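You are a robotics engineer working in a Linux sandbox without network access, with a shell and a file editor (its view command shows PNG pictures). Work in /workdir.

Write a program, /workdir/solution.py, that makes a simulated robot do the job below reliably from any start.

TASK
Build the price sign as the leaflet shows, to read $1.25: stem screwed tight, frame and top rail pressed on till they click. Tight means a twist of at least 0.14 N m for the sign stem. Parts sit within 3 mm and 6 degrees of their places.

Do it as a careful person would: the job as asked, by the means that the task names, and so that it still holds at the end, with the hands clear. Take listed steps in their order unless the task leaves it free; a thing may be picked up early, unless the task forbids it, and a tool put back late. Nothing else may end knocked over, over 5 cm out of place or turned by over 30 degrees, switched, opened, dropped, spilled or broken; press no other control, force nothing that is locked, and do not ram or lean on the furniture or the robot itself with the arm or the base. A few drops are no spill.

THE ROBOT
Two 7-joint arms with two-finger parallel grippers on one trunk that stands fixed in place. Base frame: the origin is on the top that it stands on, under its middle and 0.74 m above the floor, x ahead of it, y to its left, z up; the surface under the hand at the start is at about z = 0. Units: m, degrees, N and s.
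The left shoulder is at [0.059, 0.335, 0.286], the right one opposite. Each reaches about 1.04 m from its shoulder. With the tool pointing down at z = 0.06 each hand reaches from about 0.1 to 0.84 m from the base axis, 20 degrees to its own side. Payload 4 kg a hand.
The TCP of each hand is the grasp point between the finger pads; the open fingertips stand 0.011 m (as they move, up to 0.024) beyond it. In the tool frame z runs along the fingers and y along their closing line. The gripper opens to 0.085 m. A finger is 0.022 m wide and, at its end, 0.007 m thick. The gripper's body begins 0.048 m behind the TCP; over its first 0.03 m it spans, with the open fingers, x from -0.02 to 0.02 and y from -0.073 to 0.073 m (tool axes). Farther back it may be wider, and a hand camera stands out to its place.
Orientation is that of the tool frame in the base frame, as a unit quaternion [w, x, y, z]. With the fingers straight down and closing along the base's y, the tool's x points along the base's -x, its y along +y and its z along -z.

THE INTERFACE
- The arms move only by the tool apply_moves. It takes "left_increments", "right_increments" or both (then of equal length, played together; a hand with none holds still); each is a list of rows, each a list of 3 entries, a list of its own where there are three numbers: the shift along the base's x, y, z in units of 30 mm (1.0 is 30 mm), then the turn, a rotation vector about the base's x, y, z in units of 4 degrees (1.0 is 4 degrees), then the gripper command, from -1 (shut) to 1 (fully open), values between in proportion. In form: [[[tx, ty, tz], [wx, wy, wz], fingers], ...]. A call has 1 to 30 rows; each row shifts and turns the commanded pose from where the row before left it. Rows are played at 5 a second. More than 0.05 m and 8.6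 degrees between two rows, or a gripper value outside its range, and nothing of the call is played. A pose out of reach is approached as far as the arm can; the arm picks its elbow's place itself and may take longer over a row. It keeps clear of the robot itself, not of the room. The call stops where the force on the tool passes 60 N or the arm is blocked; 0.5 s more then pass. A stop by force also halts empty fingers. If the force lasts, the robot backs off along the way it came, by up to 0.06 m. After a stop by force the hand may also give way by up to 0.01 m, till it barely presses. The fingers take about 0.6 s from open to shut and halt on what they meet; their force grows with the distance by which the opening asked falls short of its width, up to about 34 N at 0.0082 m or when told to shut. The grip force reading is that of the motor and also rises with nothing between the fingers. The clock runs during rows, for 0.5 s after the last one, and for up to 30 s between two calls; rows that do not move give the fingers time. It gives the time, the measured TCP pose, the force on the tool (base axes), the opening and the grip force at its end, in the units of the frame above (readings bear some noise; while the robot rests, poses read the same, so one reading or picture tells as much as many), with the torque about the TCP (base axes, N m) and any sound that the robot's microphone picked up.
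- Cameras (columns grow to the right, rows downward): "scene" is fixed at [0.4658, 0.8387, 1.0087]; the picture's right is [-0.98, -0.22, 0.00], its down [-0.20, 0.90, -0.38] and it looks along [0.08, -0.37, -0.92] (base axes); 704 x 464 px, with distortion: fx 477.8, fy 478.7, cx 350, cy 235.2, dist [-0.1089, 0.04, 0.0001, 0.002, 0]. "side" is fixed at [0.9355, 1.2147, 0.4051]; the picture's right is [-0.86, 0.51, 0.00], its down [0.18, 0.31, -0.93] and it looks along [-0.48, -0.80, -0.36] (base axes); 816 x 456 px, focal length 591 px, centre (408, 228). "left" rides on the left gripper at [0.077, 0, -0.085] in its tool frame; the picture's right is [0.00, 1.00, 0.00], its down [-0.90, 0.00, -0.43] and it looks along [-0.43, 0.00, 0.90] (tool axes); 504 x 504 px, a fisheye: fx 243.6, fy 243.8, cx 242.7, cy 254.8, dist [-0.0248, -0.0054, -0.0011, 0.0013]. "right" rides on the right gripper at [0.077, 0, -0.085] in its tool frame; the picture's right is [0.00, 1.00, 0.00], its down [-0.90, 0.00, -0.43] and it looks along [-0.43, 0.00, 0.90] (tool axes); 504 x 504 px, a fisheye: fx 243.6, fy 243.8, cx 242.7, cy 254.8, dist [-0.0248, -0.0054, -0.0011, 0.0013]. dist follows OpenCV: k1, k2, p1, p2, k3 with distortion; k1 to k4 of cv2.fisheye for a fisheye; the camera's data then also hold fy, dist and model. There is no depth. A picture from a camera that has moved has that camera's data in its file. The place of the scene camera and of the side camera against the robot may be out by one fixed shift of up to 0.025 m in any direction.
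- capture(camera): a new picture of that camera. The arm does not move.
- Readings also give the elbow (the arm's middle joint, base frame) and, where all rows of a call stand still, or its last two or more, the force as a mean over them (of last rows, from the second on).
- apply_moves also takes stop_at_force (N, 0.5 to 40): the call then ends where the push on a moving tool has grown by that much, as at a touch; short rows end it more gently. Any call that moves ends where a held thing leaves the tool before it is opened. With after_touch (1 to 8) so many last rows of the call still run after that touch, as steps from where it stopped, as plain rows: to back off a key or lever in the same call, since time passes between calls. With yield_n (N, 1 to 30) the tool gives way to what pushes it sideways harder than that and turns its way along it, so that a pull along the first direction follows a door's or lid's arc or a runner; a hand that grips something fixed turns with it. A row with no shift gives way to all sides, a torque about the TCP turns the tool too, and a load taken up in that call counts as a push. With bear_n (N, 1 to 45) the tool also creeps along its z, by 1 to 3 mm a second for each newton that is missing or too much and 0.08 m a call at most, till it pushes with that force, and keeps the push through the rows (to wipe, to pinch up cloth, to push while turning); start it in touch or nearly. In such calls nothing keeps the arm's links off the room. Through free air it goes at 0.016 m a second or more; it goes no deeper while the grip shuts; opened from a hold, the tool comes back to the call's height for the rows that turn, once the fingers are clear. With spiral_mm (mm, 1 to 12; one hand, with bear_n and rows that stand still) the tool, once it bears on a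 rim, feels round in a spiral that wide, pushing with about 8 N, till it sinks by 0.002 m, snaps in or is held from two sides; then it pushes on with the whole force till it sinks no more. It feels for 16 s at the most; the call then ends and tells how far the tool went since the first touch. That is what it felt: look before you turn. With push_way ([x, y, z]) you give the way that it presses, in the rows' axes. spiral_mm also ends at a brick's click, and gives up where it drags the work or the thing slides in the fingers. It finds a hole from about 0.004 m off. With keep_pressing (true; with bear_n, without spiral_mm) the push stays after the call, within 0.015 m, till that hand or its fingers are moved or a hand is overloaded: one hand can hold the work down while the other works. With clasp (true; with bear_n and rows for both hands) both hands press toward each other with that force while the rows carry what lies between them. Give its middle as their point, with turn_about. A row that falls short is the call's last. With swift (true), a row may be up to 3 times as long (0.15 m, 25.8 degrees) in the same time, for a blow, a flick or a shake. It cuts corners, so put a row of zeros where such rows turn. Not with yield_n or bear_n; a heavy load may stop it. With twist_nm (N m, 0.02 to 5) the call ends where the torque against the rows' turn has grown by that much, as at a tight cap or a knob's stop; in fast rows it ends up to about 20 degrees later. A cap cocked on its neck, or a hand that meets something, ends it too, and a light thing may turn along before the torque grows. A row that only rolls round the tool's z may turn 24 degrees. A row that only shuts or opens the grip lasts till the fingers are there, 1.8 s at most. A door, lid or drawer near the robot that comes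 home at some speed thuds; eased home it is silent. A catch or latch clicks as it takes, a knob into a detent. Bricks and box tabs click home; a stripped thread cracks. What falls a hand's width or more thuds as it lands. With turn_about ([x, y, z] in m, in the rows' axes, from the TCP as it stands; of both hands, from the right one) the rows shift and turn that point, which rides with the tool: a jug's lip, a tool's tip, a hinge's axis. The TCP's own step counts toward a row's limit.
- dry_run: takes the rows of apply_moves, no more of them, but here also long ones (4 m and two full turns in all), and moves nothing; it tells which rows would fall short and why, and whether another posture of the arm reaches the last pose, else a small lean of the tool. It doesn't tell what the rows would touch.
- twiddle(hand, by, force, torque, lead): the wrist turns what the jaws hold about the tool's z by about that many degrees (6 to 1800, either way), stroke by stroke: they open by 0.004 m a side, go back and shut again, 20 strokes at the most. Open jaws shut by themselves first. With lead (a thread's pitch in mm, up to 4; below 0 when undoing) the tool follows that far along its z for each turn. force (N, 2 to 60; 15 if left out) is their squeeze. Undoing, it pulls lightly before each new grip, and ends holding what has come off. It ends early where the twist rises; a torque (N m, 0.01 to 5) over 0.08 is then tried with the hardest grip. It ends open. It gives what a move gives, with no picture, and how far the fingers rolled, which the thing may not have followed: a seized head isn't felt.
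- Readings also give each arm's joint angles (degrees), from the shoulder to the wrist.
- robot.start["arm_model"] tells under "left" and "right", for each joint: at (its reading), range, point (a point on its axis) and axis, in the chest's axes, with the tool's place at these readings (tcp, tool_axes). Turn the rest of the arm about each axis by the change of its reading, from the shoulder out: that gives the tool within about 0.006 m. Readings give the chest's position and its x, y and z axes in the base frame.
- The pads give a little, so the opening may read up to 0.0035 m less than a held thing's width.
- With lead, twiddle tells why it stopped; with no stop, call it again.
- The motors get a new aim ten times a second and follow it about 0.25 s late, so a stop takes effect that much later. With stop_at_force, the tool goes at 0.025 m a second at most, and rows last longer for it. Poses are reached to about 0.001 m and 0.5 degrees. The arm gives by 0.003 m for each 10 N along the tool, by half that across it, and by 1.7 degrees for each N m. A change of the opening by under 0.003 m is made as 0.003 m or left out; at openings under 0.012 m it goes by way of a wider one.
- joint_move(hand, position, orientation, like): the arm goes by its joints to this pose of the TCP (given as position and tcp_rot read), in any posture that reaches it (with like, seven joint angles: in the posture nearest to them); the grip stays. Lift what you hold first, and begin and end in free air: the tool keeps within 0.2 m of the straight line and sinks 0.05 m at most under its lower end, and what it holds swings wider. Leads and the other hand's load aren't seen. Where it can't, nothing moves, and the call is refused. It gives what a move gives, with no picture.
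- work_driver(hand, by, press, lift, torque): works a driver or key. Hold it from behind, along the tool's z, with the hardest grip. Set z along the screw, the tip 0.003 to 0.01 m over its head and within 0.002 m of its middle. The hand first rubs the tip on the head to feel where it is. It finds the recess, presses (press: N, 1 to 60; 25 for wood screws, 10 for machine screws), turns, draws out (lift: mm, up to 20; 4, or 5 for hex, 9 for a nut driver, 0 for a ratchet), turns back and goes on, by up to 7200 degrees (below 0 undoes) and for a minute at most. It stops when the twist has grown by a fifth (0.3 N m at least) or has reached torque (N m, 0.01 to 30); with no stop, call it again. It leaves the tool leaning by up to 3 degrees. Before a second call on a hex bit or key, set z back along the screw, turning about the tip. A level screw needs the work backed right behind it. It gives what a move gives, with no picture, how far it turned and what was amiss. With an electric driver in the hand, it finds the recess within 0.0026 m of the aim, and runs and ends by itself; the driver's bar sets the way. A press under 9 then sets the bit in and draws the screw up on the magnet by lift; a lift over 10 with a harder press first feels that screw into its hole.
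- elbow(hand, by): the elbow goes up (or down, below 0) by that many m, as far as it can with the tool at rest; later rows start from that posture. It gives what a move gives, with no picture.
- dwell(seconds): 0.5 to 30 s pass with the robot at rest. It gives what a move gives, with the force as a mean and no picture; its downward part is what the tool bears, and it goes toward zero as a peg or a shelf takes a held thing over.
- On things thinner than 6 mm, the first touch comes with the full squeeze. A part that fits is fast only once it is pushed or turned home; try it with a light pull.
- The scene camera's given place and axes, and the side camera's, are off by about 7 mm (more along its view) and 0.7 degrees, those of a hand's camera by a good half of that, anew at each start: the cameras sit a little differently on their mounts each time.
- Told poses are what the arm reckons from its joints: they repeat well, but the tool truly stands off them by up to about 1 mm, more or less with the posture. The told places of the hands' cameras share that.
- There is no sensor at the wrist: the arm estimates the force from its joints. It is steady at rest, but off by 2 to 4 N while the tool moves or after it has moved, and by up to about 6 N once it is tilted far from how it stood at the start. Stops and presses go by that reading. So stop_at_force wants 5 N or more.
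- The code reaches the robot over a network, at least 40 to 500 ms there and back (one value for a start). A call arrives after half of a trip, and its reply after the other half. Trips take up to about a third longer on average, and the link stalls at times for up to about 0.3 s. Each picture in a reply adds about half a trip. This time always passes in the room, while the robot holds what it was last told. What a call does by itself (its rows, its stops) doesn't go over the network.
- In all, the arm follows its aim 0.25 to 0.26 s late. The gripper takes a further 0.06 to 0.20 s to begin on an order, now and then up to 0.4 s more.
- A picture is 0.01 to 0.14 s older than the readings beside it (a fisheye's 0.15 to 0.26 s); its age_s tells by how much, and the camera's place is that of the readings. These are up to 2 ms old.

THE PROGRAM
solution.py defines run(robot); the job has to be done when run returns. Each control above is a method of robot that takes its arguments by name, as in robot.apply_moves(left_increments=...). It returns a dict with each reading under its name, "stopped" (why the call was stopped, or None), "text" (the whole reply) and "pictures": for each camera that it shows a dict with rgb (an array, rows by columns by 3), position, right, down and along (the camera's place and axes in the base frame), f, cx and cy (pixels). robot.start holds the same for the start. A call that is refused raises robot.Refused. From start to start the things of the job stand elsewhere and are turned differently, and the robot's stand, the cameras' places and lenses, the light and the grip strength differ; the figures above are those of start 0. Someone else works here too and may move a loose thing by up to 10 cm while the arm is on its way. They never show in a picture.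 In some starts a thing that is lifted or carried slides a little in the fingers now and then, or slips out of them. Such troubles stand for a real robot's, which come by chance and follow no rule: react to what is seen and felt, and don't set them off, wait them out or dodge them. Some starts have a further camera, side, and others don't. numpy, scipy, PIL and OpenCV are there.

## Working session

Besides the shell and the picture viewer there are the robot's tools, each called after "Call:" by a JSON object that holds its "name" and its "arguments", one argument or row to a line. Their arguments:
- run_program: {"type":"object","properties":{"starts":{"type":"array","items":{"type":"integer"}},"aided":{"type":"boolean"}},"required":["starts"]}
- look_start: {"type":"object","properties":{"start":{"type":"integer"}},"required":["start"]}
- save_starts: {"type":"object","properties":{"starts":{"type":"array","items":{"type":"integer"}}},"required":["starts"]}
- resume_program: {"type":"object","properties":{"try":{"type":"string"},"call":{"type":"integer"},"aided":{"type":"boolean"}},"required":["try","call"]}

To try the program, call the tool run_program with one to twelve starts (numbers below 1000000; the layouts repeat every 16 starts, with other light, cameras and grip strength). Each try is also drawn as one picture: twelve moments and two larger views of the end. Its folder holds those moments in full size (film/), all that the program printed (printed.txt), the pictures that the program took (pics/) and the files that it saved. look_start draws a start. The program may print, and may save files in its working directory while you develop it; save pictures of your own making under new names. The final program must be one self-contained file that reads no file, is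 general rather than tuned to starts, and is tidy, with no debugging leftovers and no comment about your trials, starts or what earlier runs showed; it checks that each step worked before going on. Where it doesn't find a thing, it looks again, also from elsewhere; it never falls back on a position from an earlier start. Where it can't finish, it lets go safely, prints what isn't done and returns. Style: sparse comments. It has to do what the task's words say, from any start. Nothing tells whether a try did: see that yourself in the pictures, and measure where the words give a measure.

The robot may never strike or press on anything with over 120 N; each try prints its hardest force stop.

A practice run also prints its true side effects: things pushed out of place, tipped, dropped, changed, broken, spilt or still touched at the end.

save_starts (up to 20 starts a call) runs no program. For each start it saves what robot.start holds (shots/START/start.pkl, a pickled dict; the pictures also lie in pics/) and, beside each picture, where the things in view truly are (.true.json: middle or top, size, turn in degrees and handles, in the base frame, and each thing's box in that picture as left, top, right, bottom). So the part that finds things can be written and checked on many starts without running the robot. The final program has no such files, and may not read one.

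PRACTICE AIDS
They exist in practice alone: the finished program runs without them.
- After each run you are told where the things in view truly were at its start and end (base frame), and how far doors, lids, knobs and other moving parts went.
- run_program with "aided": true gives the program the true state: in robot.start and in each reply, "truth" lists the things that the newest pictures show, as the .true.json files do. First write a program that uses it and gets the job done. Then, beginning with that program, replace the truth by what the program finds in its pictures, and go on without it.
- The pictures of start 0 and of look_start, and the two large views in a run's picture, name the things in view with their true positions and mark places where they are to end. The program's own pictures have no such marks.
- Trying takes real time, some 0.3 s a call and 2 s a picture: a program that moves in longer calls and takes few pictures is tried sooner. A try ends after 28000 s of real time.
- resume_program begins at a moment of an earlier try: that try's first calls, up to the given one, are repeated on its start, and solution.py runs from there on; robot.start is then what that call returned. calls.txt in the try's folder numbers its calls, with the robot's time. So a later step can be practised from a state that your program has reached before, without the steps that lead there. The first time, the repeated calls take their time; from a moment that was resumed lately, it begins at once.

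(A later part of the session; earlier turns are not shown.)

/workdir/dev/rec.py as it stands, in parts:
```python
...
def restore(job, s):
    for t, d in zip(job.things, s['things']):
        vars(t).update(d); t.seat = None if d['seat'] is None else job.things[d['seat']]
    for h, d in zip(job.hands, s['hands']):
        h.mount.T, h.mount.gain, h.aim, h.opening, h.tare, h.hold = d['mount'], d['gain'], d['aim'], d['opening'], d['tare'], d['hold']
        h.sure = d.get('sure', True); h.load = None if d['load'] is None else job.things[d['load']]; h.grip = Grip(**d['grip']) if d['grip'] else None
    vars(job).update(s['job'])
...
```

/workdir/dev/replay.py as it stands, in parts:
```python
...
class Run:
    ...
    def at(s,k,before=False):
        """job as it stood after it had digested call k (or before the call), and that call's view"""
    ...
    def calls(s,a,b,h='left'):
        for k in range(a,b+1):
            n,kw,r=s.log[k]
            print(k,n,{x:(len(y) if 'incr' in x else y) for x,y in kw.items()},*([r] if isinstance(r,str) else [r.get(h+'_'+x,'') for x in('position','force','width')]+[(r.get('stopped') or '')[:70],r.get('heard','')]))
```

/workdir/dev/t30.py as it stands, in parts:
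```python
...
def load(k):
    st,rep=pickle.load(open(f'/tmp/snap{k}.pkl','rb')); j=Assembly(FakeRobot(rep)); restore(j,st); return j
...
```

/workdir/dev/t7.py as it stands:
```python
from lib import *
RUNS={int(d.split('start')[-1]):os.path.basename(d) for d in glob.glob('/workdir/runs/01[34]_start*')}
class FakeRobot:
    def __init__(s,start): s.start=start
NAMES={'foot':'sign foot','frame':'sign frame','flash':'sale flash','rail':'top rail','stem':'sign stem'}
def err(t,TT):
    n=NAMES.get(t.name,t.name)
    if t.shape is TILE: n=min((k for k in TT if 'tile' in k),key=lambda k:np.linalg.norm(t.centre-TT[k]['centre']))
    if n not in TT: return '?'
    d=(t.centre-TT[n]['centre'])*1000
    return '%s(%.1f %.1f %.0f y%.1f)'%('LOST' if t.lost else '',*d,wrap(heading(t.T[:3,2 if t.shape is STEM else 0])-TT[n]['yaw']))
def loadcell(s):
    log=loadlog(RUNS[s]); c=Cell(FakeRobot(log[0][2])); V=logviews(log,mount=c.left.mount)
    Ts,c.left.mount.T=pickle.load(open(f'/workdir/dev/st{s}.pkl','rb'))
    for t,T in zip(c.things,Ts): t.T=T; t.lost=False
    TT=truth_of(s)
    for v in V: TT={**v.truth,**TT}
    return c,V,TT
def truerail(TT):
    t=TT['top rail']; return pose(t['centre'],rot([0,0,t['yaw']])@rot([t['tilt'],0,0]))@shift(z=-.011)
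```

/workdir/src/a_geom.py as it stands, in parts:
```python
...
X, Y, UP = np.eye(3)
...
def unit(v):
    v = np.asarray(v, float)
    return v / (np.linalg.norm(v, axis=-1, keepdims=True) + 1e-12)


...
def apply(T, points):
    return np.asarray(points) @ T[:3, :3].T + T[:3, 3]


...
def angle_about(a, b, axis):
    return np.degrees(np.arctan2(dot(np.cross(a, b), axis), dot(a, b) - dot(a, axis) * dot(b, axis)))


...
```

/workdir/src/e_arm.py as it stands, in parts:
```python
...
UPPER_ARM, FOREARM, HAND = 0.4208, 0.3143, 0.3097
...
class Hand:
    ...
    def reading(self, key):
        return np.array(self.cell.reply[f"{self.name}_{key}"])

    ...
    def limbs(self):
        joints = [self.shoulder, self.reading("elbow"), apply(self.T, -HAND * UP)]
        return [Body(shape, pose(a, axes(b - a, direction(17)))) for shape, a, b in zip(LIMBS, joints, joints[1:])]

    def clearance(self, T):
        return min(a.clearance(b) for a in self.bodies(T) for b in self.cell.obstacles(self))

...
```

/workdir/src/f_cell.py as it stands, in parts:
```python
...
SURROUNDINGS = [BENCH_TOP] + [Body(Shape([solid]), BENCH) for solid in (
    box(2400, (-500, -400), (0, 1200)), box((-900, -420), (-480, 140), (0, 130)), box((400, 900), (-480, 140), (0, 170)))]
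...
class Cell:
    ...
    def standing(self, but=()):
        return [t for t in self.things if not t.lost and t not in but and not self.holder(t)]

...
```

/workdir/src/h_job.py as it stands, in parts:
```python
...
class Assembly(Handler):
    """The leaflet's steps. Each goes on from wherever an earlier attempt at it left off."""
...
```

```bash
cd /workdir/dev; cat > t39.py <<'E'
import pickle,glob,sys,numpy as np
c=np.sqrt(.5)
def B(p): return np.array([c*(p[0]-.55)+c*(p[1]-.55), -c*(p[0]-.55)+c*(p[1]-.55), p[2]])
for d in sorted(glob.glob('/workdir/runs/0[12][0189]_*')+glob.glob('/workdir/runs/02[2-9]_*')+glob.glob('/workdir/runs/0[3-9]*')):
    if len(sys.argv)>1 and not any(a in d for a in sys.argv[1:]): continue
    try: log=pickle.load(open(d+'/log.pkl','rb'))
    except Exception: continue
    R=[(k,r) for k,(n,kw,r) in enumerate(log) if isinstance(r,dict) and 'right_elbow' in r]
    out=d.split('/')[-1]
    for h in 'right','left':
        E=np.array([B(r[h+'_elbow']) for k,r in R if h+'_elbow' in r]); J=np.array([r[h+'_joint angles'] for k,r in R if h+'_elbow' in r])
        i=E[:,1].argmin()
        out+=f' | {h} min y {E[i].round(3)} at {R[i][0]} j1 {J[:,0].min():.0f}..{J[:,0].max():.0f} j3 {J[:,2].min():.0f}..{J[:,2].max():.0f} zmin {E[:,2].min():.2f}'
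    print(out)
E
python t39.py 018 019 020 021
```

```text
018_start1 | right min y [-0.779 -0.259  0.661] at 0 j1 52..77 j3 0..32 zmin 0.66 | left min y [-0.421 -0.064  0.61 ] at 103 j1 -165..35 j3 -122..50 zmin 0.43
018_start15 | right min y [-0.785 -0.269  0.664] at 0 j1 49..76 j3 -1..31 zmin 0.66 | left min y [-0.326 -0.114  0.517] at 73 j1 -126..27 j3 -76..48 zmin 0.29
018_start2 | right min y [-0.781 -0.259  0.662] at 0 j1 52..77 j3 1..33 zmin 0.66 | left min y [-0.187 -0.035  0.448] at 86 j1 -125..8 j3 -118..23 zmin 0.36
018_start3 | right min y [-0.798 -0.278  0.67 ] at 0 j1 46..74 j3 -1..29 zmin 0.67 | left min y [-0.363 -0.12   0.534] at 31 j1 -74..34 j3 -42..50 zmin 0.48
018_start5 | right min y [-0.782 -0.262  0.663] at 0 j1 51..77 j3 1..33 zmin 0.66 | left min y [-0.335 -0.109  0.529] at 40 j1 -119..37 j3 -127..50 zmin 0.51
018_start8 | right min y [-0.716 -0.277  0.622] at 141 j1 46..90 j3 1..31 zmin 0.62 | left min y [-0.354 -0.121  0.527] at 42 j1 -78..37 j3 -46..60 zmin 0.46
019_start0 | right min y [-0.784 -0.262  0.663] at 0 j1 51..78 j3 2..34 zmin 0.66 | left min y [-0.247 -0.091  0.469] at 65 j1 -77..37 j3 -63..50 zmin 0.36
019_start1 | right min y [-0.779 -0.259  0.661] at 0 j1 52..77 j3 0..33 zmin 0.66 | left min y [-0.234 -0.078  0.467] at 88 j1 -74..38 j3 -45..56 zmin 0.44
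019_start2 | right min y [-0.78  -0.342  0.656] at 359 j1 28..75 j3 -20..28 zmin 0.63 | left min y [-0.199 -0.055  0.444] at 82 j1 -129..49 j3 -122..45 zmin 0.37
019_start5 | right min y [-0.782 -0.262  0.663] at 0 j1 51..77 j3 1..33 zmin 0.66 | left min y [-0.447 -0.13   0.553] at 24 j1 -79..39 j3 -59..50 zmin 0.48
020_start1 | right min y [-0.647 -0.346  0.547] at 201 j1 34..83 j3 -24..33 zmin 0.38 | left min y [-0.235 -0.069  0.481] at 92 j1 -74..35 j3 -46..51 zmin 0.44
020_start2 | right min y [-0.781 -0.259  0.662] at 0 j1 52..83 j3 1..28 zmin 0.50 | left min y [-0.199 -0.05   0.45 ] at 113 j1 -124..8 j3 -112..27 zmin 0.35
020_start4 | right min y [-0.579 -0.307  0.44 ] at 119 j1 41..84 j3 -5..30 zmin 0.44 | left min y [-0.363 -0.195  0.38 ] at 27 j1 -69..29 j3 -41..68 zmin 0.38
020_start6 | right min y [-0.621 -0.331  0.515] at 481 j1 34..79 j3 -27..30 zmin 0.49 | left min y [-0.475 -0.148  0.534] at 390 j1 -142..46 j3 -116..54 zmin 0.33
020_start7 | right min y [-0.608 -0.304  0.501] at 315 j1 41..84 j3 -14..31 zmin 0.39 | left min y [-0.264 -0.093  0.485] at 91 j1 -124..20 j3 -87..50 zmin 0.42
020_start9 | right min y [-0.593 -0.286  0.473] at 273 j1 44..81 j3 -4..37 zmin 0.43 | left min y [-0.232 -0.072  0.473] at 67 j1 -98..15 j3 -43..33 zmin 0.38
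021_start10 | right min y [-0.606 -0.354  0.485] at 284 j1 34..92 j3 -31..35 zmin 0.39 | left min y [-0.219 -0.054  0.476] at 70 j1 -78..28 j3 -54..49 zmin 0.40
021_start11 | right min y [-0.707 -0.383  0.597] at 178 j1 24..83 j3 -41..32 zmin 0.35 | left min y [-0.241 -0.1    0.442] at 70 j1 -76..36 j3 -54..52 zmin 0.44
021_start12 | right min y [-0.66  -0.307  0.57 ] at 74 j1 40..80 j3 -6..35 zmin 0.49 | left min y [-0.231 -0.091  0.442] at 69 j1 -76..34 j3 -64..47 zmin 0.25
021_start13 | right min y [-0.66  -0.308  0.57 ] at 345 j1 40..96 j3 -11..40 zmin 0.44 | left min y [-0.262 -0.112  0.452] at 118 j1 -129..40 j3 -131..75 zmin 0.37
021_start14 | right min y [-0.617 -0.294  0.516] at 244 j1 43..83 j3 -2..34 zmin 0.39 | left min y [-0.479 -0.199  0.442] at 53 j1 -144..46 j3 -138..50 zmin 0.42
021_start19 | right min y [-0.618 -0.327  0.513] at 112 j1 38..95 j3 -10..40 zmin 0.44 | left min y [-0.447 -0.175  0.487] at 60 j1 -59..54 j3 -40..74 zmin 0.45
021_start2 | right min y [-0.618 -0.342  0.508] at 200 j1 35..87 j3 -22..28 zmin 0.44 | left min y [-0.434 -0.083  0.598] at 138 j1 -99..43 j3 -48..61 zmin 0.37
021_start24 | right min y [-0.597 -0.362  0.465] at 143 j1 33..96 j3 -29..32 zmin 0.42 | left min y [-0.248 -0.059  0.51 ] at 292 j1 -91..39 j3 -57..60 zmin 0.28
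021_start31 | right min y [-0.568 -0.306  0.411] at 122 j1 41..75 j3 -6..29 zmin 0.41 | left min y [-0.363 -0.092  0.565] at 143 j1 -70..37 j3 -38..53 zmin 0.43
021_start38 | right min y [-0.654 -0.313  0.562] at 89 j1 39..94 j3 -9..43 zmin 0.40 | left min y [-0.411 -0.05   0.618] at 86 j1 -81..33 j3 -60..49 zmin 0.35
```

```bash
cd /workdir/dev; cat > t40.py <<'E'
import pickle,glob,sys,numpy as np
np.set_printoptions(suppress=True,linewidth=200,precision=3)
c=np.sqrt(.5)
def B(p): return np.array([c*(p[0]-.55)+c*(p[1]-.55), -c*(p[0]-.55)+c*(p[1]-.55), p[2]])
log=pickle.load(open(f'/workdir/runs/{sys.argv[1]}/log.pkl','rb')); h=sys.argv[2]; last=None
for k,(n,kw,r) in enumerate(log):
    if k>int(sys.argv[3]): break
    if isinstance(r,dict) and h+'_elbow' in r:
        J=np.array(r[h+'_joint angles'])
        if last is None or abs(J-last).max()>1:
            print(k,n,len(kw.get(h+'_increments',[])),np.array(r[h+'_position']),J.round(0),'E',B(r[h+'_elbow']),(r.get('stopped') or '')[:40])
        last=J
E
python t40.py 021_start11 right 175;  python t40.py 021_start10 right 400; python - <<'E'
import pickle
log=pickle.load(open('/workdir/runs/021_start11/log.pkl','rb'))
print(log[0][2]['arm_model']['right'])
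E
```

```text
0 start 0 [0.375 0.037 0.274] [ 50.  25.   0.  80.  -0.  75. 131.] E [-0.789 -0.267  0.666] 
1 apply_moves 28 [ 0.299 -0.041  0.3  ] [ 77.  10.  32.  98.  -6.  73. -44.] E [-0.897 -0.24   0.699] 
27 apply_moves 27 [0.523 0.292 0.127] [78. 59. 22. 67. 41. 34. 34.] E [-0.66  -0.085  0.499] 
44 apply_moves 27 [ 0.299 -0.04   0.3  ] [ 76.  11.  32.  97.  -6.  74. -44.] E [-0.897 -0.239  0.699] 
74 apply_moves 30 [0.447 0.473 0.157] [  83.   71.   14.   57.  100.   36. -130.] E [-0.652 -0.037  0.424] 
75 apply_moves 6 [0.447 0.473 0.128] [ 81.  80.   3.  31.  76.  54. -97.] E [-0.63  -0.036  0.355] 
89 apply_moves 26 [ 0.298 -0.041  0.3  ] [ 29.  11. -25.  96.   5.  73. -55.] E [-0.893 -0.303  0.699] 
144 apply_moves 21 [0.529 0.269 0.26 ] [ 26.  46. -34.  72.  -1.  27. -28.] E [-0.689 -0.382  0.581] stopped in row 16 (right hand): the arm 
145 apply_moves 16 [ 0.303 -0.043  0.297] [ 33.  12. -21.  96.   5.  73. -55.] E [-0.888 -0.3    0.698] 
148 apply_moves 21 [0.559 0.29  0.235] [ 27.  51. -32.  67.  -1.  25. -26.] E [-0.66  -0.382  0.552] stopped in row 19 (right hand): the arm 
149 apply_moves 20 [0.538 0.279 0.238] [ 26.  48. -33.  72.  -2.  23. -26.] E [-0.675 -0.381  0.568] stopped in row 3 (right hand): the arm w
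150 apply_moves 19 [0.518 0.272 0.244] [ 26.  46. -34.  76.  -2.  22. -26.] E [-0.687 -0.382  0.58 ] stopped in row 3 (right hand): the arm w
151 apply_moves 16 [ 0.301 -0.042  0.299] [ 34.  12. -20.  96.   4.  74. -55.] E [-0.889 -0.298  0.698] 
154 apply_moves 21 [0.586 0.323 0.199] [ 30.  59. -31.  57.  -2.  27. -24.] E [-0.623 -0.373  0.506] 
169 apply_moves 21 [0.564 0.296 0.227] [ 28.  53. -32.  66.  -3.  24. -24.] E [-0.653 -0.382  0.544] stopped in row 4 (right hand): the arm w
170 apply_moves 20 [0.546 0.295 0.224] [ 27.  52. -33.  69.  -3.  23. -24.] E [-0.659 -0.382  0.55 ] stopped in row 2 (right hand): the arm w
171 apply_moves 20 [0.528 0.293 0.22 ] [ 27.  51. -34.  71.  -4.  22. -24.] E [-0.662 -0.382  0.554] stopped in row 2 (right hand): the arm w
172 apply_moves 19 [0.508 0.294 0.222] [ 27.  50. -35.  74.  -4.  22. -24.] E [-0.667 -0.382  0.56 ] stopped in row 2 (right hand): the arm w
173 apply_moves 19 [0.492 0.292 0.218] [ 27.  49. -36.  76.  -4.  22. -23.] E [-0.67  -0.382  0.563] stopped in row 2 (right hand): the arm w
174 apply_moves 18 [0.479 0.284 0.216] [ 26.  48. -36.  78.  -4.  20. -23.] E [-0.676 -0.382  0.57 ] stopped in row 2 (right hand): the arm w
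175 apply_moves 18 [0.467 0.281 0.217] [ 26.  47. -37.  80.  -5.  20. -23.] E [-0.682 -0.382  0.574] stopped in row 2 (right hand): the arm w
0 start 0 [0.369 0.071 0.26 ] [ 53.  29.   1.  77.  -1.  74. 128.] E [-0.766 -0.253  0.654] 
1 apply_moves 28 [ 0.299 -0.041  0.301] [ 79.  11.  35.  97.  -6.  74. -43.] E [-0.897 -0.235  0.699] 
30 apply_moves 30 [0.443 0.409 0.177] [ 92.  65.  30.  77. 113.  33. -34.] E [-0.701 -0.001  0.458] 
45 apply_moves 30 [ 0.299 -0.041  0.301] [ 54.  10.   4.  96.  -1.  74. -49.] E [-0.895 -0.27   0.7  ] 
75 apply_moves 22 [0.506 0.379 0.141] [ 36.  66. -25.  50. -28.  37.  20.] E [-0.589 -0.339  0.456] 
90 apply_moves 23 [ 0.3  -0.04  0.3 ] [ 50.  10.  -0.  96.   0.  74. -50.] E [-0.892 -0.274  0.7  ] 
115 apply_moves 24 [0.574 0.429 0.184] [ 40.  76. -27.  23. -19.  45.  24.] E [-0.564 -0.315  0.391] 
129 apply_moves 24 [ 0.3   -0.039  0.3  ] [ 48.  10.  -2.  96.   0.  73. -51.] E [-0.893 -0.276  0.7  ] 
143 apply_moves 23 [0.544 0.4   0.184] [ 35.  68. -31.  45. -22.  33.  30.] E [-0.587 -0.348  0.449] 
157 apply_moves 23 [ 0.3  -0.04  0.3 ] [ 49.  10.  -2.  96.   0.  73. -51.] E [-0.894 -0.276  0.7  ] 
171 apply_moves 21 [0.493 0.362 0.193] [ 35.  60. -25.  55. -28.  38.  18.] E [-0.613 -0.343  0.5  ] 
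186 apply_moves 21 [ 0.299 -0.041  0.3  ] [ 49.  10.  -1.  96.   0.  73. -50.] E [-0.894 -0.276  0.7  ] 
201 apply_moves 19 [0.445 0.331 0.207] [ 36.  54. -20.  61. -33.  44.   6.] E [-0.634 -0.331  0.535] 
215 apply_moves 19 [ 0.299 -0.041  0.3  ] [ 50.  10.  -1.  97.   0.  73. -50.] E [-0.895 -0.276  0.7  ] 
233 apply_moves 22 [0.47  0.446 0.352] [78. 56.  5. 46. 69. 45.  4.] E [-0.673 -0.089  0.521] 
247 apply_moves 22 [ 0.301 -0.041  0.3  ] [ 49.  10.  -1.  96.  -0.  74. -50.] E [-0.892 -0.276  0.7  ] 
271 apply_moves 22 [0.53  0.384 0.215] [ 34.  62. -30.  51. -23.  32.  29.] E [-0.606 -0.354  0.485] 
285 apply_moves 23 [ 0.3  -0.04  0.3 ] [ 47.  11.  -4.  96.   1.  74. -51.] E [-0.892 -0.278  0.699] 
{'at': [49.5, 25.3, 0.36, 79.88, -0.17, 74.73, 130.83], 'range': [[-175.0, 175.0], [-126.0, 126.0], [-175.0, 175.0], [2.0, 145.0], [-175.0, 175.0], [-117.0, 117.0], [-175.0, 175.0]], 'point': [[0.06, -0.33, -0.1283], [0.0641, -0.3335, 0.0], [0.1273, -0.2693, 0.1902], [0.1809, -0.1968, 0.3804], [0.3077, -0.0405, 0.3258], [0.3744, 0.037, 0.2981], [0.3745, 0.0373, 0.1306]], 'axis': [[0.0, 0.0, 1.0], [-0.7604, 0.6495, 0.0], [-0.2775, -0.3249, -0.9041], [-0.7567, 0.6538, -0.0027], [-0.6315, -0.7298, 0.2619], [-0.7562, 0.6543, 0.0001], [-0.0009, -0.0013, 1.0]], 'slides': [False, False, False, False, False, False, False], 'tcp': [0.3746, 0.0375, -0.0114], 'tool_axes': [[-1.0, 0.0006, -0.0009], [0.0006, 1.0, 0.0013], [0.0009, 0.0013, -1.0]]}
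```

```bash
cd /workdir; ls shots | tr '\n' ' '; ls shots/0 shots/0/pics; python - <<'E'
import json
print(json.dumps(json.load(open('/workdir/shots/0/pics/000_scene.true.json')))[:1800])
E
```

```text
0 1 10 11 12 13 14 15 2 3 4 5 6 7 8 9 shots/0:
pics
start.pkl

shots/0/pics:
000_left.json
000_left.png
000_left.true.json
000_right.json
000_right.png
000_right.true.json
000_scene.json
000_scene.png
000_scene.true.json
000_side.json
000_side.png
000_side.true.json
{"time_s": 0.0, "things": [{"name": "sign foot", "centre": [0.603, 0.432, 0.016], "size": [0.12, 0.12, 0.032], "yaw": 150.0, "tilt": 0, "foot_top_z": [0.0, 0.032], "box": [299, 198, 354, 248]}, {"name": "sale flash", "centre": [0.745, 0.639, 0.044], "size": [0.084, 0.003, 0.073], "yaw": -129.0, "tilt": 0, "foot_top_z": [0.007, 0.08], "box": [217, 279, 252, 305]}, {"name": "dollar tile", "centre": [0.444, 0.249, 0.038], "size": [0.04, 0.004, 0.066], "yaw": -137.0, "tilt": 0, "foot_top_z": [0.005, 0.071], "box": [403, 147, 422, 168]}, {"name": "numeral one tile", "centre": [0.544, 0.247, 0.038], "size": [0.04, 0.004, 0.066], "yaw": -137.0, "tilt": 0, "foot_top_z": [0.005, 0.071], "box": [361, 138, 378, 160]}, {"name": "numeral two tile", "centre": [0.492, 0.198, 0.038], "size": [0.04, 0.004, 0.066], "yaw": -137.0, "tilt": 0, "foot_top_z": [0.005, 0.071], "box": [387, 125, 404, 146]}, {"name": "numeral five tile", "centre": [0.449, 0.349, 0.038], "size": [0.04, 0.004, 0.066], "yaw": -137.0, "tilt": 0, "foot_top_z": [0.005, 0.071], "box": [394, 185, 412, 205]}, {"name": "sign stem", "centre": [0.471, 0.576, 0.012], "size": [0.024, 0.024, 0.072], "yaw": 78.0, "tilt": 90, "foot_top_z": [0.0, 0.024], "box": [362, 277, 384, 311]}, {"name": "sign frame", "centre": [0.778, 0.56, 0.059], "size": [0.201, 0.024, 0.108], "yaw":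 -129.0, "tilt": 0, "foot_top_z": [0.005, 0.113], "box": [181, 213, 273, 288]}, {"name": "top rail", "centre": [0.633, 0.716, 0.008], "size": [0.207, 0.016, 0.022], "yaw": -96.0, "tilt": 90, "foot_top_z": [0.0, 0.016], "box": [254, 295, 303, 397]}, {"name": "numeral nine tile", "centre": [0.396, 0.3, 0.038], "size": [0.04, 0.004, 0.066], "yaw": -137.0, "tilt": 0, "foot_top_z": [0.005, 0.071], "box": [420, 170, 439, 191]}, {"name": "numeral block", "centre": [0.
```

Call:
{"name": "save_starts", "arguments": {
  "starts": [16,17,18,20,21,22,23,25,26,27,28,29,30,32,33,34,35,36,37,39]
}}

```text
shots/16: start.pkl, pics/000_scene.true.json, pics/000_right.true.json, pics/000_left.true.json, pics/000_side.true.json
shots/17: start.pkl, pics/000_scene.true.json, pics/000_right.true.json, pics/000_left.true.json, pics/000_side.true.json
shots/18: start.pkl, pics/000_scene.true.json, pics/000_right.true.json, pics/000_left.true.json, pics/000_side.true.json
shots/20: start.pkl, pics/000_scene.true.json, pics/000_right.true.json, pics/000_left.true.json, pics/000_side.true.json
shots/21: start.pkl, pics/000_scene.true.json, pics/000_right.true.json, pics/000_left.true.json, pics/000_side.true.json
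shots/22: start.pkl, pics/000_scene.true.json, pics/000_right.true.json, pics/000_left.true.json, pics/000_side.true.json
shots/23: start.pkl, pics/000_scene.true.json, pics/000_right.true.json, pics/000_left.true.json, pics/000_side.true.json
shots/25: start.pkl, pics/000_scene.true.json, pics/000_right.true.json, pics/000_left.true.json, pics/000_side.true.json
shots/26: start.pkl, pics/000_scene.true.json, pics/000_right.true.json, pics/000_left.true.json, pics/000_side.true.json
shots/27: start.pkl, pics/000_scene.true.json, pics/000_right.true.json, pics/000_left.true.json, pics/000_side.true.json
shots/28: start.pkl, pics/000_scene.true.json, pics/000_right.true.json, pics/000_left.true.json, pics/000_side.true.json
shots/29: start.pkl, pics/000_scene.true.json, pics/000_right.true.json, pics/000_left.true.json, pics/000_side.true.json
shots/30: start.pkl, pics/000_scene.true.json, pics/000_right.true.json, pics/000_left.true.json, pics/000_side.true.json
shots/32: start.pkl, pics/000_scene.true.json, pics/000_right.true.json, pics/000_left.true.json, pics/000_side.true.json
shots/33: start.pkl, pics/000_scene.true.json, pics/000_right.true.json, pics/000_left.true.json, pics/000_side.true.json
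shots/34: start.pkl, pics/000_scene.true.json, pics/000_right.true.json, pics/000_left.true.json, pics/000_side.true.json
shots/35: start.pkl, pics/000_scene.true.json, pics/000_right.true.json, pics/000_left.true.json, pics/000_side.true.json
shots/36: start.pkl, pics/000_scene.true.json, pics/000_right.true.json, pics/000_left.true.json, pics/000_side.true.json
shots/37: start.pkl, pics/000_scene.true.json, pics/000_right.true.json, pics/000_left.true.json, pics/000_side.true.json
shots/39: start.pkl, pics/000_scene.true.json, pics/000_right.true.json, pics/000_left.true.json, pics/000_side.true.json
```

```bash
cd /workdir; cat > dev/t41.py <<'E'
import json,glob,os,numpy as np,pickle
c=np.sqrt(.5)
def B(p): return np.array([c*(p[0]-.55)+c*(p[1]-.55), -c*(p[0]-.55)+c*(p[1]-.55), p[2]])
def T(k):
    d={}
    for f in glob.glob(f'shots/{k}/pics/*.true.json'):
        for t in json.load(open(f))['things']: d[t['name']]=t
    return d
ks=sorted(map(int,os.listdir('shots')))
print(list(T(0)))
for k in ks:
    a,b=T(k%16),T(k)
    if k>=16:
        D=np.array([B(b[n]['centre'])-B(a[n]['centre']) for n in a if n in b]); Y=[(b[n]['yaw']-a[n]['yaw']+90)%180-90 for n in a if n in b]
        print(k,(D.mean(0)*1e3).round(0),(D.std(0)*1e3).round(0),np.round(np.mean(Y),1),np.round(np.std(Y),1),end=' ')
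    else: print(k,end=' ')
    print({n[:9]:(B(b[n]['centre'])*1e3).round(0).astype(int).tolist()[:2]+[b[n]['yaw']] for n in b if not any(w in n for w in('tile','sign ','flash','rail','block'))})
E
python dev/t41.py
```

```text
['sign foot', 'sale flash', 'dollar tile', 'numeral one tile', 'numeral two tile', 'numeral five tile', 'sign stem', 'sign frame', 'top rail', 'numeral nine tile', 'numeral block', 'numeral seven tile', 'orange t-shirt']
0 Traceback (most recent call last):
  File "/workdir/dev/t41.py", line 17, in <module>
    print({n[:9]:(B(b[n]['centre'])*1e3).round(0).astype(int).tolist()[:2]+[b[n]['yaw']] for n in b if not any(w in n for w in('tile','sign ','flash','rail','block'))})
                                                                            ~~~~^^^^^^^
KeyError: 'yaw'
```

```bash
cd /workdir; sed -i "s/\[b\[n\]\['yaw'\]\]/[b[n].get('yaw')]/; s/for n in a if n in b\]$/for n in a if n in b and 'yaw' in a[n]]/" dev/t41.py; python dev/t41.py
```

```text
['sign foot', 'sale flash', 'dollar tile', 'numeral one tile', 'numeral two tile', 'numeral five tile', 'sign stem', 'sign frame', 'top rail', 'numeral nine tile', 'numeral block', 'numeral seven tile', 'orange t-shirt']
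0 {'orange t-': [-619, 33, None]}
1 {'orange t-': [-619, 33, None]}
2 {'orange t-': [-619, 33, None]}
3 {'orange t-': [-619, 33, None]}
4 {'orange t-': [-619, 33, None], 'leaflet': [-119, -342, -133.0]}
5 {'orange t-': [-619, 33, None]}
6 {'orange t-': [-619, 33, None]}
7 {'orange t-': [-619, 33, None]}
8 {'orange t-': [-619, 33, None], 'leaflet': [-76, -311, -142.0]}
9 {'orange t-': [-619, 33, None]}
10 {'orange t-': [-619, 33, None]}
11 {'orange t-': [-619, 33, None]}
12 {'orange t-': [-619, 33, None]}
13 {'orange t-': [-619, 33, None]}
14 {'orange t-': [-619, 33, None], 'leaflet': [-121, -330, -135.0]}
15 {'orange t-': [-569, 32, None]}
16 [0. 0. 0.] [0. 0. 0.] 0.0 0.0 {'orange t-': [-619, 33, None], 'leaflet': [52, -331, -133.0]}
17 [-0.  0.  0.] [0. 0. 0.] 0.0 0.0 {'orange t-': [-619, 33, None]}
18 [0. 0. 0.] [0. 0. 0.] 0.0 0.0 {'orange t-': [-619, 33, None]}
20 [0. 0. 0.] [0. 0. 0.] 0.0 0.0 {'orange t-': [-619, 33, None], 'leaflet': [-118, -342, -133.0]}
21 [0. 0. 0.] [0. 0. 0.] 0.0 0.0 {'orange t-': [-619, 33, None]}
22 [0. 0. 0.] [0. 0. 0.] 0.0 0.0 {'orange t-': [-619, 33, None]}
23 [0. 0. 0.] [0. 0. 0.] 0.0 0.0 {'orange t-': [-619, 33, None]}
25 [0. 0. 0.] [0. 0. 0.] 0.0 0.0 {'orange t-': [-619, 33, None]}
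26 [0. 0. 0.] [0. 0. 0.] 0.0 0.0 {'orange t-': [-619, 33, None]}
27 [0. 0. 0.] [0. 0. 0.] 0.0 0.0 {'orange t-': [-619, 33, None]}
28 [0. 0. 0.] [0. 0. 0.] 0.0 0.0 {'orange t-': [-619, 33, None], 'leaflet': [-4, -310, -134.0]}
29 [0. 0. 0.] [0. 0. 0.] 0.0 0.0 {'orange t-': [-619, 33, None]}
30 [0. 0. 0.] [0. 0. 0.] 0.0 0.0 {'orange t-': [-619, 33, None], 'leaflet': [-121, -330, -135.0]}
32 [0. 0. 0.] [0. 0. 0.] 0.0 0.0 {'orange t-': [-619, 33, None]}
33 [-0.  0.  0.] [0. 0. 0.] 0.0 0.0 {'orange t-': [-619, 33, None]}
34 [0. 0. 0.] [0. 0. 0.] 0.0 0.0 {'orange t-': [-619, 33, None]}
35 [0. 0. 0.] [0. 0. 0.] 0.0 0.0 {'orange t-': [-619, 33, None]}
36 [0. 0. 0.] [0. 0. 0.] 0.0 0.0 {'orange t-': [-619, 33, None], 'leaflet': [-119, -342, -133.0]}
37 [0. 0. 0.] [0. 0. 0.] 0.0 0.0 {'orange t-': [-619, 33, None]}
39 [0. 0. 0.] [0. 0. 0.] 0.0 0.0 {'orange t-': [-619, 33, None]}
```

```bash
cd /workdir/dev; cat > t42.py <<'E'
from replay import *
np.set_printoptions(suppress=True,linewidth=200,precision=3)
def swivel(h):
    w=apply(h.T,-HAND*UP)-h.shoulder; e=h.reading('elbow')-h.shoulder
    return angle_about(UP,e,unit(w))
for run in sys.argv[1:]:
    R=Run(run); j=Assembly(FakeRobot(R.log[0][2])); worst={}
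    for k,(n,kw,r) in enumerate(R.log):
        if not isinstance(r,dict): continue
        b=swivel(j.left); j.reply.update(r)
        if n=='elbow': print(run,k,'elbow',round(b),'->',round(swivel(j.left)),r['t']-R.log[k-1][2]['t'],r.get('stopped'))
        if k in R.states and k>11 and n!='capture':
            restore(j,R.states[k])
            for h in j.hands:
                for i,l in enumerate(h.limbs()):
                    c,o=min(((l.clearance(o,0.1),getattr(o,'name','room')) for o in [*SURROUNDINGS,*j.standing()]))
                    if c<worst.get((h.name,i),(1,))[0]: worst[h.name,i]=(round(c,3),o,k,round(swivel(h)))
    print(run,worst)
E
OMP_NUM_THREADS=1 python t42.py 021_start12 021_start24 021_start14 021_start13 021_start10 020_start6
```

```text
021_start12 55 elbow -22 -> -8 1.599999999999966 None
021_start12 {('left', 0): (np.float64(0.063), 'room', 88, 22), ('left', 1): (np.float64(0.038), 'room', 38, -69), ('right', 0): (np.float64(0.032), 'room', 74, 5), ('right', 1): (np.float64(0.02), 'room', 290, -2)}
021_start24 57 elbow -21 -> -7 1.6000000000000227 None
021_start24 {('left', 0): (np.float64(0.066), 'room', 55, -20), ('left', 1): (np.float64(0.077), 'frame', 226, 25), ('right', 0): (np.float64(-0.027), 'room', 143, 27), ('right', 1): (np.float64(-0.022), 'room', 143, 27)}
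021_start14 69 elbow -26 -> -12 2.0 None
021_start14 {('left', 0): (np.float64(0.065), 'room', 284, -15), ('left', 1): (np.float64(0.024), 'leaflet', 57, 33), ('right', 0): (np.float64(0.047), 'room', 244, 4), ('right', 1): (np.float64(0.047), 'room', 258, 4)}
021_start13 104 elbow -20 -> -3 1.6999999999999886 None
021_start13 {('left', 0): (np.float64(0.062), 'room', 156, 16), ('left', 1): (np.float64(0.057), 'room', 89, -24), ('right', 0): (np.float64(0.031), 'room', 345, 10), ('right', 1): (np.float64(0.031), 'room', 345, 10)}
021_start10 57 elbow -18 -> -13 1.0 None
021_start10 {('left', 0): (np.float64(0.064), 'room', 53, -9), ('left', 1): (0.1, 'fitting block', 12, 0), ('right', 0): (np.float64(-0.019), 'room', 284, 28), ('right', 1): (np.float64(-0.017), 'room', 271, 28)}
020_start6 54 elbow -20 -> -16 1.1000000000000227 None
020_start6 {('left', 0): (np.float64(0.063), 'room', 336, -39), ('left', 1): (np.float64(0.066), 'leaflet', 413, 11), ('right', 0): (np.float64(0.006), 'room', 481, 27), ('right', 1): (np.float64(0.007), 'room', 481, 27)}
```

```bash
cd /workdir/runs; for r in 021_start13 021_start19; do echo == $r; grep -n -B7 -A3 TROUBLE $r/notes.txt | cut -c1-170; done
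```

```text
== 021_start13
40-#13 read tile: 7 0.94 0.65 0.61
41-#13 read tile: $ 0.96 0.16 0.00
42-#13 read tile: 5 0.94 0.72 0.43
43-#13 read tile: 9 0.95 0.69 0.58
44-#17 attitude stem: 0.61 0.77 0.18 0.21 ERR -3.4 0.1 24.0 y-88.3
45-#17 follow stem: 0.81 0.13 0.00 -0.26 0.00 0.01 0.00 ERR 0.4 2.0 0.0 y-0.3
46-#21 follow stem: 0.85 0.21 0.00 0.77 0.00 -0.40 -0.00 ERR -0.1 1.4 0.0 y0.1
47:#27 TROUBLE foot: something is in the way of the fingers at the stem ERR 0.2 1.2 0.0 y-69.1
48-#33 attitude stem: 0.83 0.62 0.24 0.28 ERR -6.6 0.4 24.0 y-89.7
49-#33 follow stem: 0.82 0.07 0.00 0.01 0.00 -0.16 0.00 ERR 0.6 1.5 0.0 y0.1
50-#37 follow stem: 0.78 0.21 0.00 0.30 0.00 0.05 -0.00 ERR 0.2 1.4 0.0 y0.0
51-#40 grip stem: 23.70 -0.53 0.32 1.00 0.11 0.07 0.05
52-#40 lift stem: 0.00 0.00 65.00 ERR 0.2 1.4 0.0 y0.0
53:#41 TROUBLE foot: the stem slipped out of the fingers ERR 0.2 1.2 0.0 y-69.1
54-#52 UNWIND foot: -124.10 44.00 -81.00 107.30 1.70 51.80 -8.10 ERR 0.2 1.2 0.0 y-69.1
55-#56 candidate stem: False 0.74 0.38
56-#56 candidate stem: False 0.74 0.46
--
213-#244 read tile 2: 2 0.91 0.45 0.00 ERR 0.5 0.5 0.3 y0.2
214-#246 follow numeral block: 0.96 -0.15 -0.32 0.00 0.00 0.00 -0.02 ERR 1.1 0.5 -0.5 y0.6
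215-#246 adjust tile 5: 0.85 0.01 0.04 0.00 -0.19 -0.00 -0.03 ERR 1.0 0.5 -0.0 y0.6
216-#246 read tile 5: 5 0.95 0.24 0.00 ERR 1.0 0.5 -0.0 y0.6
217-#251 follow numeral block: 0.97 0.25 0.04 0.00 0.00 0.00 0.06 ERR 0.9 0.4 -0.5 y0.7
218-#254 grip tile 5: 3.90 -0.45 -0.10 -0.28 -0.01 -0.11 0.12
219-#254 lift tile 5: 0.00 0.00 65.00 ERR 0.8 0.3 -0.0 y0.6
220:#256 TROUBLE foot: the tile 5 slipped out of the fingers ERR 0.5 0.6 0.0 y-69.2
221-#268 candidate tile 5: False 0.13 0.09
222-#268 candidate tile 5: False 0.13 0.09
223-#268 candidate tile 5: False 0.13 0.08
--
289-#308 candidate tile 5: True 0.48 0.44
290-#308 candidate tile 5: True 0.58 0.86
291-#308 candidate tile 5: True 0.56 0.86
292-#308 located tile 5: 1.40 ERR -0.2 1.1 2.0 y-0.0
293-#308 read tile 5: 5 0.95 0.95 0.94 ERR -0.2 1.1 2.0 y-0.0
294-#311 follow tile 5: 0.73 -0.28 0.13 -0.31 -0.06 0.02 0.02 ERR -0.1 0.7 1.8 y-0.1
295-#314 grip tile 5: 0.00 0.62 0.03 -3.34 -0.02 0.22 -0.03
296:#316 TROUBLE foot: the fingers missed the tile 5 ERR 0.4 0.9 0.0 y-69.2
297-#334 candidate tile 5: True 0.50 0.64
298-#334 candidate tile 5: True 0.60 0.64
299-#334 candidate tile 5: False 0.61 0.66
--
337-#361 read tile 5: 5 0.90 0.18 0.00 ERR 1.1 -0.2 0.3 y0.3
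338-#365 attitude rail: 0.56 0.56 0.42 ERR -76.3 -22.8 3.0 y-0.2
339-#365 follow rail: 0.58 0.62 0.00 0.04 0.00 0.02 0.00 ERR -72.7 -24.0 0.0 y-0.2
340-#365 read rail: rail 0.36 0.35 0.04 ERR -72.7 -24.0 0.0 y-0.2
341-#368 follow rail: 0.58 -0.01 0.00 -0.02 0.00 0.06 0.00 ERR -72.7 -24.0 0.0 y-0.1
342-#371 grip rail: 22.10 -1.13 0.06 0.15 -0.00 0.18 0.14
343-#371 lift rail: 0.00 0.00 65.00 ERR -72.7 -24.0 0.0 y-0.1
344:#375 TROUBLE foot: the rail slipped out of the fingers ERR 0.1 0.3 0.0 y-69.0
345-#384 UNWIND foot: -120.50 31.00 -68.10 97.30 -13.20 65.70 21.10 ERR 0.1 0.3 0.0 y-69.0
346-#388 candidate rail: False 0.74 0.73
347-#388 candidate rail: False 0.74 0.73
== 021_start19
40-#13 read tile: 7 0.90 0.63 0.61
41-#13 read tile: $ 0.95 0.10 0.00
42-#13 read tile: 5 0.92 0.70 0.41
43-#13 read tile: 9 0.94 0.68 0.60
44-#19 attitude stem: 0.85 0.57 0.31 0.29 ERR 1.9 -4.6 24.0 y90.0
45-#19 follow stem: 0.93 -0.08 0.00 0.27 0.00 0.15 -0.00 ERR 1.2 0.0 0.0 y0.0
46-#23 follow stem: 0.86 0.25 0.00 0.03 0.00 0.29 -0.00 ERR 0.9 -0.3 0.0 y-0.2
47:#29 TROUBLE foot: something is in the way of the fingers at the stem ERR 1.7 -0.0 0.0 y31.5
48-#34 attitude stem: 0.83 0.57 0.32 0.24 ERR 1.5 -4.7 24.0 y89.7
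49-#34 follow stem: 0.94 -0.10 0.00 0.36 0.00 0.19 -0.00 ERR 1.0 -0.2 0.0 y-0.2
50-#38 follow stem: 0.92 0.06 0.00 1.38 -0.00 -0.02 0.00 ERR 1.8 -1.3 0.0 y-0.2
```

```bash
cd /workdir/dev; cat > /tmp/a.py <<'E'
from replay import *
np.set_printoptions(suppress=True,linewidth=200,precision=4)
for run,a,b in ('021_start13',22,27),('021_start13',38,41),('021_start19',24,29),('021_start19',39,42),('021_start13',311,316):
    R=Run(run); print(run); R.calls(a,b)
    j,v=R.at(b); print(j.left.T[:3,:3].T.round(2).tolist(), j.left.reading('joint angles'))
    t=R.log[a-1][2].get('truth'); print([ (x['name'],x['centre'],x.get('yaw'),x.get('tilt')) for x in t if 'stem' in x['name'] or 'five' in x['name']])
E
PYTHONPATH=. OMP_NUM_THREADS=1 python /tmp/a.py; grep -n "rail" ../runs/021_start13/notes.txt | grep -v candidate | cut -c1-150 | head -20; grep -h "attitude rail" ../runs/02*/notes.txt; sed -n 296,335p ../runs/021_start13/notes.txt | grep -v candidate | cut -c1-150
```

```text
29:#11 located rail: 1.47 ERR 1.1 1.1 0.0 y-0.3
338:#365 attitude rail: 0.56 0.56 0.42 ERR -76.3 -22.8 3.0 y-0.2
339:#365 follow rail: 0.58 0.62 0.00 0.04 0.00 0.02 0.00 ERR -72.7 -24.0 0.0 y-0.2
340:#365 read rail: rail 0.36 0.35 0.04 ERR -72.7 -24.0 0.0 y-0.2
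341:#368 follow rail: 0.58 -0.01 0.00 -0.02 0.00 0.06 0.00 ERR -72.7 -24.0 0.0 y-0.1
342:#371 grip rail: 22.10 -1.13 0.06 0.15 -0.00 0.18 0.14
343:#371 lift rail: 0.00 0.00 65.00 ERR -72.7 -24.0 0.0 y-0.1
344:#375 TROUBLE foot: the rail slipped out of the fingers ERR 0.1 0.3 0.0 y-69.0
366:#388 located rail: 1.51 ERR 1.1 0.6 3.0 y-0.1
389:#396 located rail: 1.56 ERR -0.3 1.6 0.0 y-0.1
390:#396 read rail: rail 0.85 0.84 0.82 ERR -0.3 1.6 0.0 y-0.1
391:#399 follow rail: 1.00 -0.11 0.00 0.02 0.00 0.01 -0.00 ERR -0.2 1.6 0.0 y-0.1
392:#402 grip rail: 22.10 0.10 0.59 0.28 0.09 -0.05 -0.09
393:#402 lift rail: 0.00 0.00 65.00 ERR -0.2 1.6 0.0 y-0.1
416:#420 located rail: 1.63 ERR 0.6 0.2 0.0 y-0.3
417:#420 read rail: rail 0.81 0.80 0.73 ERR 0.6 0.2 0.0 y-0.3
418:#423 follow rail: 1.00 0.02 0.00 -0.44 0.00 -0.04 -0.00 ERR 0.2 0.4 0.0 y-0.3
419:#426 grip rail: 22.10 0.04 -0.12 1.23 -0.06 0.10 -0.09
420:#426 lift rail: 0.00 0.00 65.00 ERR 0.2 0.4 0.0 y-0.3
422:#432 hold rail: 0.92 -0.73 0.33 1.27 -0.08 -0.00 -0.01 | 0.20 0.37 0.16 | 1.03 0.74 -0.14 -0.24 0.11 -0.10
#241 attitude rail: 0.96 0.96 0.44 ERR -2.0 -1.1 3.0 y-0.6
#222 attitude rail: 0.95 0.95 0.42 ERR 0.6 1.2 3.0 y0.3
#323 attitude rail: 0.86 0.86 0.48 ERR -1.8 -2.9 3.0 y-0.0
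#240 attitude rail: 0.98 0.98 0.71 ERR -5.2 2.7 3.0 y-0.1
#258 attitude rail: 0.96 0.96 0.46 ERR -0.8 -1.2 3.0 y0.2
#220 attitude rail: 0.98 0.98 0.59 ERR -2.7 0.5 3.0 y0.8
#221 attitude rail: 0.98 0.98 0.69 ERR -0.8 -1.7 3.0 y-0.1
#223 attitude rail: 0.95 0.95 0.66 ERR -3.8 2.5 3.0 y-0.2
#241 attitude rail: 0.93 0.93 0.53 ERR -3.2 -0.2 3.0 y0.1
#365 attitude rail: 0.56 0.56 0.42 ERR -76.3 -22.8 3.0 y-0.2
#233 attitude rail: 0.98 0.98 0.47 ERR -2.8 -0.8 3.0 y0.4
#278 attitude rail: 0.97 0.97 0.43 ERR -0.6 -0.3 3.0 y-0.3
#220 attitude rail: 0.92 0.91 0.44 ERR -1.3 -0.5 3.0 y-0.3
#219 attitude rail: 0.68 0.68 0.91 ERR 0.7 1.3 0.0 y0.2
#231 attitude rail: 0.00 0.00 0.00 ERR 49.7 -48.1 0.0 y-0.8
#246 attitude rail: 0.68 0.68 0.95 ERR 0.1 1.3 0.0 y-0.2
#232 attitude rail: 0.90 0.90 0.47 ERR -4.1 2.1 3.0 y-0.3
#222 attitude rail: 0.97 0.97 0.48 ERR -0.9 -1.4 3.0 y-0.1
#316 TROUBLE foot: the fingers missed the tile 5 ERR 0.4 0.9 0.0 y-69.2
#334 located tile 5: 1.40 ERR -0.1 1.0 0.0 y-0.5
#334 read tile 5: 5 0.96 0.96 0.96 ERR -0.1 1.0 0.0 y-0.5
#337 follow tile 5: 0.99 -1.03 0.00 0.01 0.00 0.18 0.00 ERR -0.7 0.2 0.0 y-0.7
#340 grip tile 5: 66.00 -0.18 0.13 -0.47 -0.05 0.10 -0.00
#340 lift tile 5: 0.00 0.00 65.00 ERR -0.7 0.2 0.0 y-0.7
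#347 follow foot: 0.81 0.23 -0.25 0.00 0.00 0.00 0.19 ERR 0.6 0.3 0.0 y-69.0
#347 hold tile 5: 0.99 1.78 -0.51 0.35 -0.09 -0.16 0.09 | 0.22 0.30 0.53 | 0.52 0.68 -0.43 -0.11 -0.01 -0.07
#347 hold tile 5: 0.94 1.78 -0.50 0.34 -0.09 0.00 0.09 | 0.22 0.30 0.55 | 0.52 0.69 -0.44 -0.11 -0.00 -0.07
#347 held tile 5:  ERR 0.8 0.7 0.4 y0.3
#351 follow foot: 0.80 0.03 -0.04 0.00 0.00 0.00 0.24 ERR 0.6 0.3 0.0 y-68.8
#351 hold tile 5: 0.95 0.18 -0.73 0.15 0.15 -0.28 -0.06 | 0.20 0.27 0.58 | 0.63 0.92 -0.24 -0.09 0.03 -0.21
#351 hold tile 5: 0.91 0.16 -0.71 0.17 0.16 -0.07 -0.05 | 0.20 0.27 0.60 | 0.65 0.88 -0.24 -0.09 0.03 -0.21
#351 held tile 5:  ERR 0.7 -0.1 -0.8 y0.3
#353 aim tile 5: 0.93 -0.38 0.70 0.00 -0.00 -0.28
#354 felt tile 5: 0.26 -0.19 -2.52 -0.07 0.03 0.26
#355 follow foot: 0.83 -0.74 0.43 0.00 0.00 0.00 0.48 ERR 0.0 0.9 0.0 y-68.3
#361 follow foot: 0.83 0.27 -0.50 0.00 0.00 0.00 -0.71 ERR 0.1 0.3 0.0 y-69.0Traceback (most recent call last):
  File "/tmp/a.py", line 1, in <module>
    from replay import *
  File "/workdir/dev/replay.py", line 1, in <module>
    from t7 import *
  File "/workdir/dev/t7.py", line 1, in <module>
    from lib import *
  File "/workdir/dev/lib.py", line 3, in <module>
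    for _f in sorted(glob.glob('/workdir/src/*.py')): exec(compile(open(_f).read(),_f,'exec'))
                                                      ~~~~^^^^^^^^^^^^^^^^^^^^^^^^^^^^^^^^^^^^
  File "/workdir/src/a_geom.py", line 6, in <module>
    import cv2
ModuleNotFoundError: No module named 'cv2'
```

```bash
cd /workdir/dev; cp /tmp/a.py ta.py; OMP_NUM_THREADS=1 python ta.py
```

```text
021_start13
22 apply_moves {'left_increments': 2} [0.5229, 0.6276, 0.0862] [-1.0, 0.7, 2.8] 0.0453  
23 apply_moves {'left_increments': 15, 'stop_at_force': 10} [0.5318, 0.6359, 0.0265] [-0.1, 1.3, 3.3] 0.0453  
24 apply_moves {'left_increments': 1} [0.5322, 0.637, 0.0257] [-0.9, 0.8, 2.8] 0.0453  
25 apply_moves {'left_increments': 3, 'stop_at_force': 10} [0.5318, 0.6357, 0.0269] [-0.7, 0.1, 1.4] 0.0453  
26 apply_moves {'left_increments': 1} [0.532, 0.6371, 0.0266] [-0.4, 0.3, 0.1] 0.0453  
27 apply_moves {'left_increments': 6} [0.5266, 0.6309, 0.0757] [-1.1, 0.3, 1.7] 0.0453  
[[-0.68, -0.71, -0.17], [-0.72, 0.69, -0.0], [0.12, 0.12, -0.99]] [-59.3  52.6 -49.3  91.8  55.4  51.5 123.5]
[('numeral five tile', [0.453, 0.381, 0.038], -145.0, 0), ('sign stem', [0.528, 0.63, 0.012], -134.0, 90)]
021_start13
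38 apply_moves {'left_increments': 2} [0.5245, 0.6264, 0.0858] [-1.3, 0.8, 3.1] 0.0453  
39 apply_moves {'left_increments': 15, 'stop_at_force': 10} [0.5312, 0.6347, 0.0262] [0.0, 0.1, 2.5] 0.0453  
40 apply_moves {'left_increments': 1} [0.5311, 0.6349, 0.0263] [-0.3, 0.1, 2.2] 0.0237  
41 apply_moves {'left_increments': 6} [0.5318, 0.6352, 0.0489] [-0.3, 0.8, 1.2] 0.0 stopped in row 6 (left hand): the held thing left the tool; the comman 
[[-0.68, -0.71, -0.17], [-0.72, 0.7, -0.0], [0.12, 0.12, -0.99]] [-58.9  56.1 -48.9  91.2  58.9  50.5 121.8]
[('numeral five tile', [0.453, 0.381, 0.038], -145.0, 0), ('sign stem', [0.528, 0.63, 0.012], -134.0, 90)]
021_start19
24 apply_moves {'left_increments': 2} [0.5877, 0.3083, 0.0873] [-0.2, -1.9, 1.1] 0.0451  
25 apply_moves {'left_increments': 15, 'stop_at_force': 10} [0.5804, 0.3163, 0.0272] [0.0, -1.4, 2.3] 0.0451  
26 apply_moves {'left_increments': 1} [0.5793, 0.3164, 0.0273] [0.3, -1.2, 2.6] 0.0451  
27 apply_moves {'left_increments': 3, 'stop_at_force': 10} [0.581, 0.3163, 0.0274] [-1.5, -2.3, 2.0] 0.0451  
28 apply_moves {'left_increments': 1} [0.5791, 0.3166, 0.0286] [-1.1, -2.4, 1.9] 0.0451  
29 apply_moves {'left_increments': 6} [0.585, 0.3093, 0.0774] [-0.5, -2.7, 0.4] 0.0451  
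[[-0.59, 0.79, 0.17], [0.8, 0.6, -0.0], [-0.1, 0.14, -0.98]] [  32.9   56.2   52.4   80.7  -35.6   68.1 -104.7]
[('numeral five tile', [0.398, 0.377, 0.038], -130.0, 0), ('sign stem', [0.584, 0.313, 0.012], -53.0, 90)]
021_start19
39 apply_moves {'left_increments': 2} [0.5516, 0.3564, 0.0755] [-0.3, -1.6, 0.2] 0.0451  
40 apply_moves {'left_increments': 15, 'stop_at_force': 10} [0.5727, 0.3289, 0.0263] [0.2, -3.2, 2.9] 0.0451  
41 apply_moves {'left_increments': 1} [0.5723, 0.3289, 0.0264] [-1.2, -4.4, 3.7] 0.0239  
42 apply_moves {'left_increments': 7} [0.572, 0.3297, 0.0466] [0.3, -3.8, -0.8] 0.0239  
[[-0.49, 0.66, -0.57], [0.8, 0.6, 0.0], [0.34, -0.46, -0.82]] [ -9.9  45.1  13.7 110.5 -77.3  43.9 -40.4]
[('numeral five tile', [0.398, 0.377, 0.038], -130.0, 0), ('sign stem', [0.584, 0.313, 0.012], -53.0, 90)]
021_start13
311 capture {'camera': 'left'}     
312 apply_moves {'left_increments': 2} [0.5875, 0.6548, 0.0847] [-0.4, 0.1, 3.0] 0.0488  
313 apply_moves {'left_increments': 15, 'stop_at_force': 10} [0.589, 0.6577, 0.0252] [-1.4, -0.2, 4.0] 0.0488  
314 apply_moves {'left_increments': 1} [0.5897, 0.6573, 0.0282] [-2.2, 1.0, 6.5] 0.0  
315 apply_moves {'left_increments': 1} [0.5897, 0.6572, 0.0279] [-1.8, 0.6, 3.0] 0.0504  
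316 apply_moves {'left_increments': 7} [0.5881, 0.6541, 0.0959] [-1.0, -1.1, -0.4] 0.0504  
[[0.87, -0.5, -0.01], [-0.5, -0.86, -0.05], [0.02, 0.04, -1.0]] [-10.9  56.7  44.7  67.  -37.8  68.1  84. ]
[('numeral five tile', [0.607, 0.648, 0.002], 60.0, 90), ('sign stem', [0.561, 0.463, 0.056], 129.0, 0)]
```

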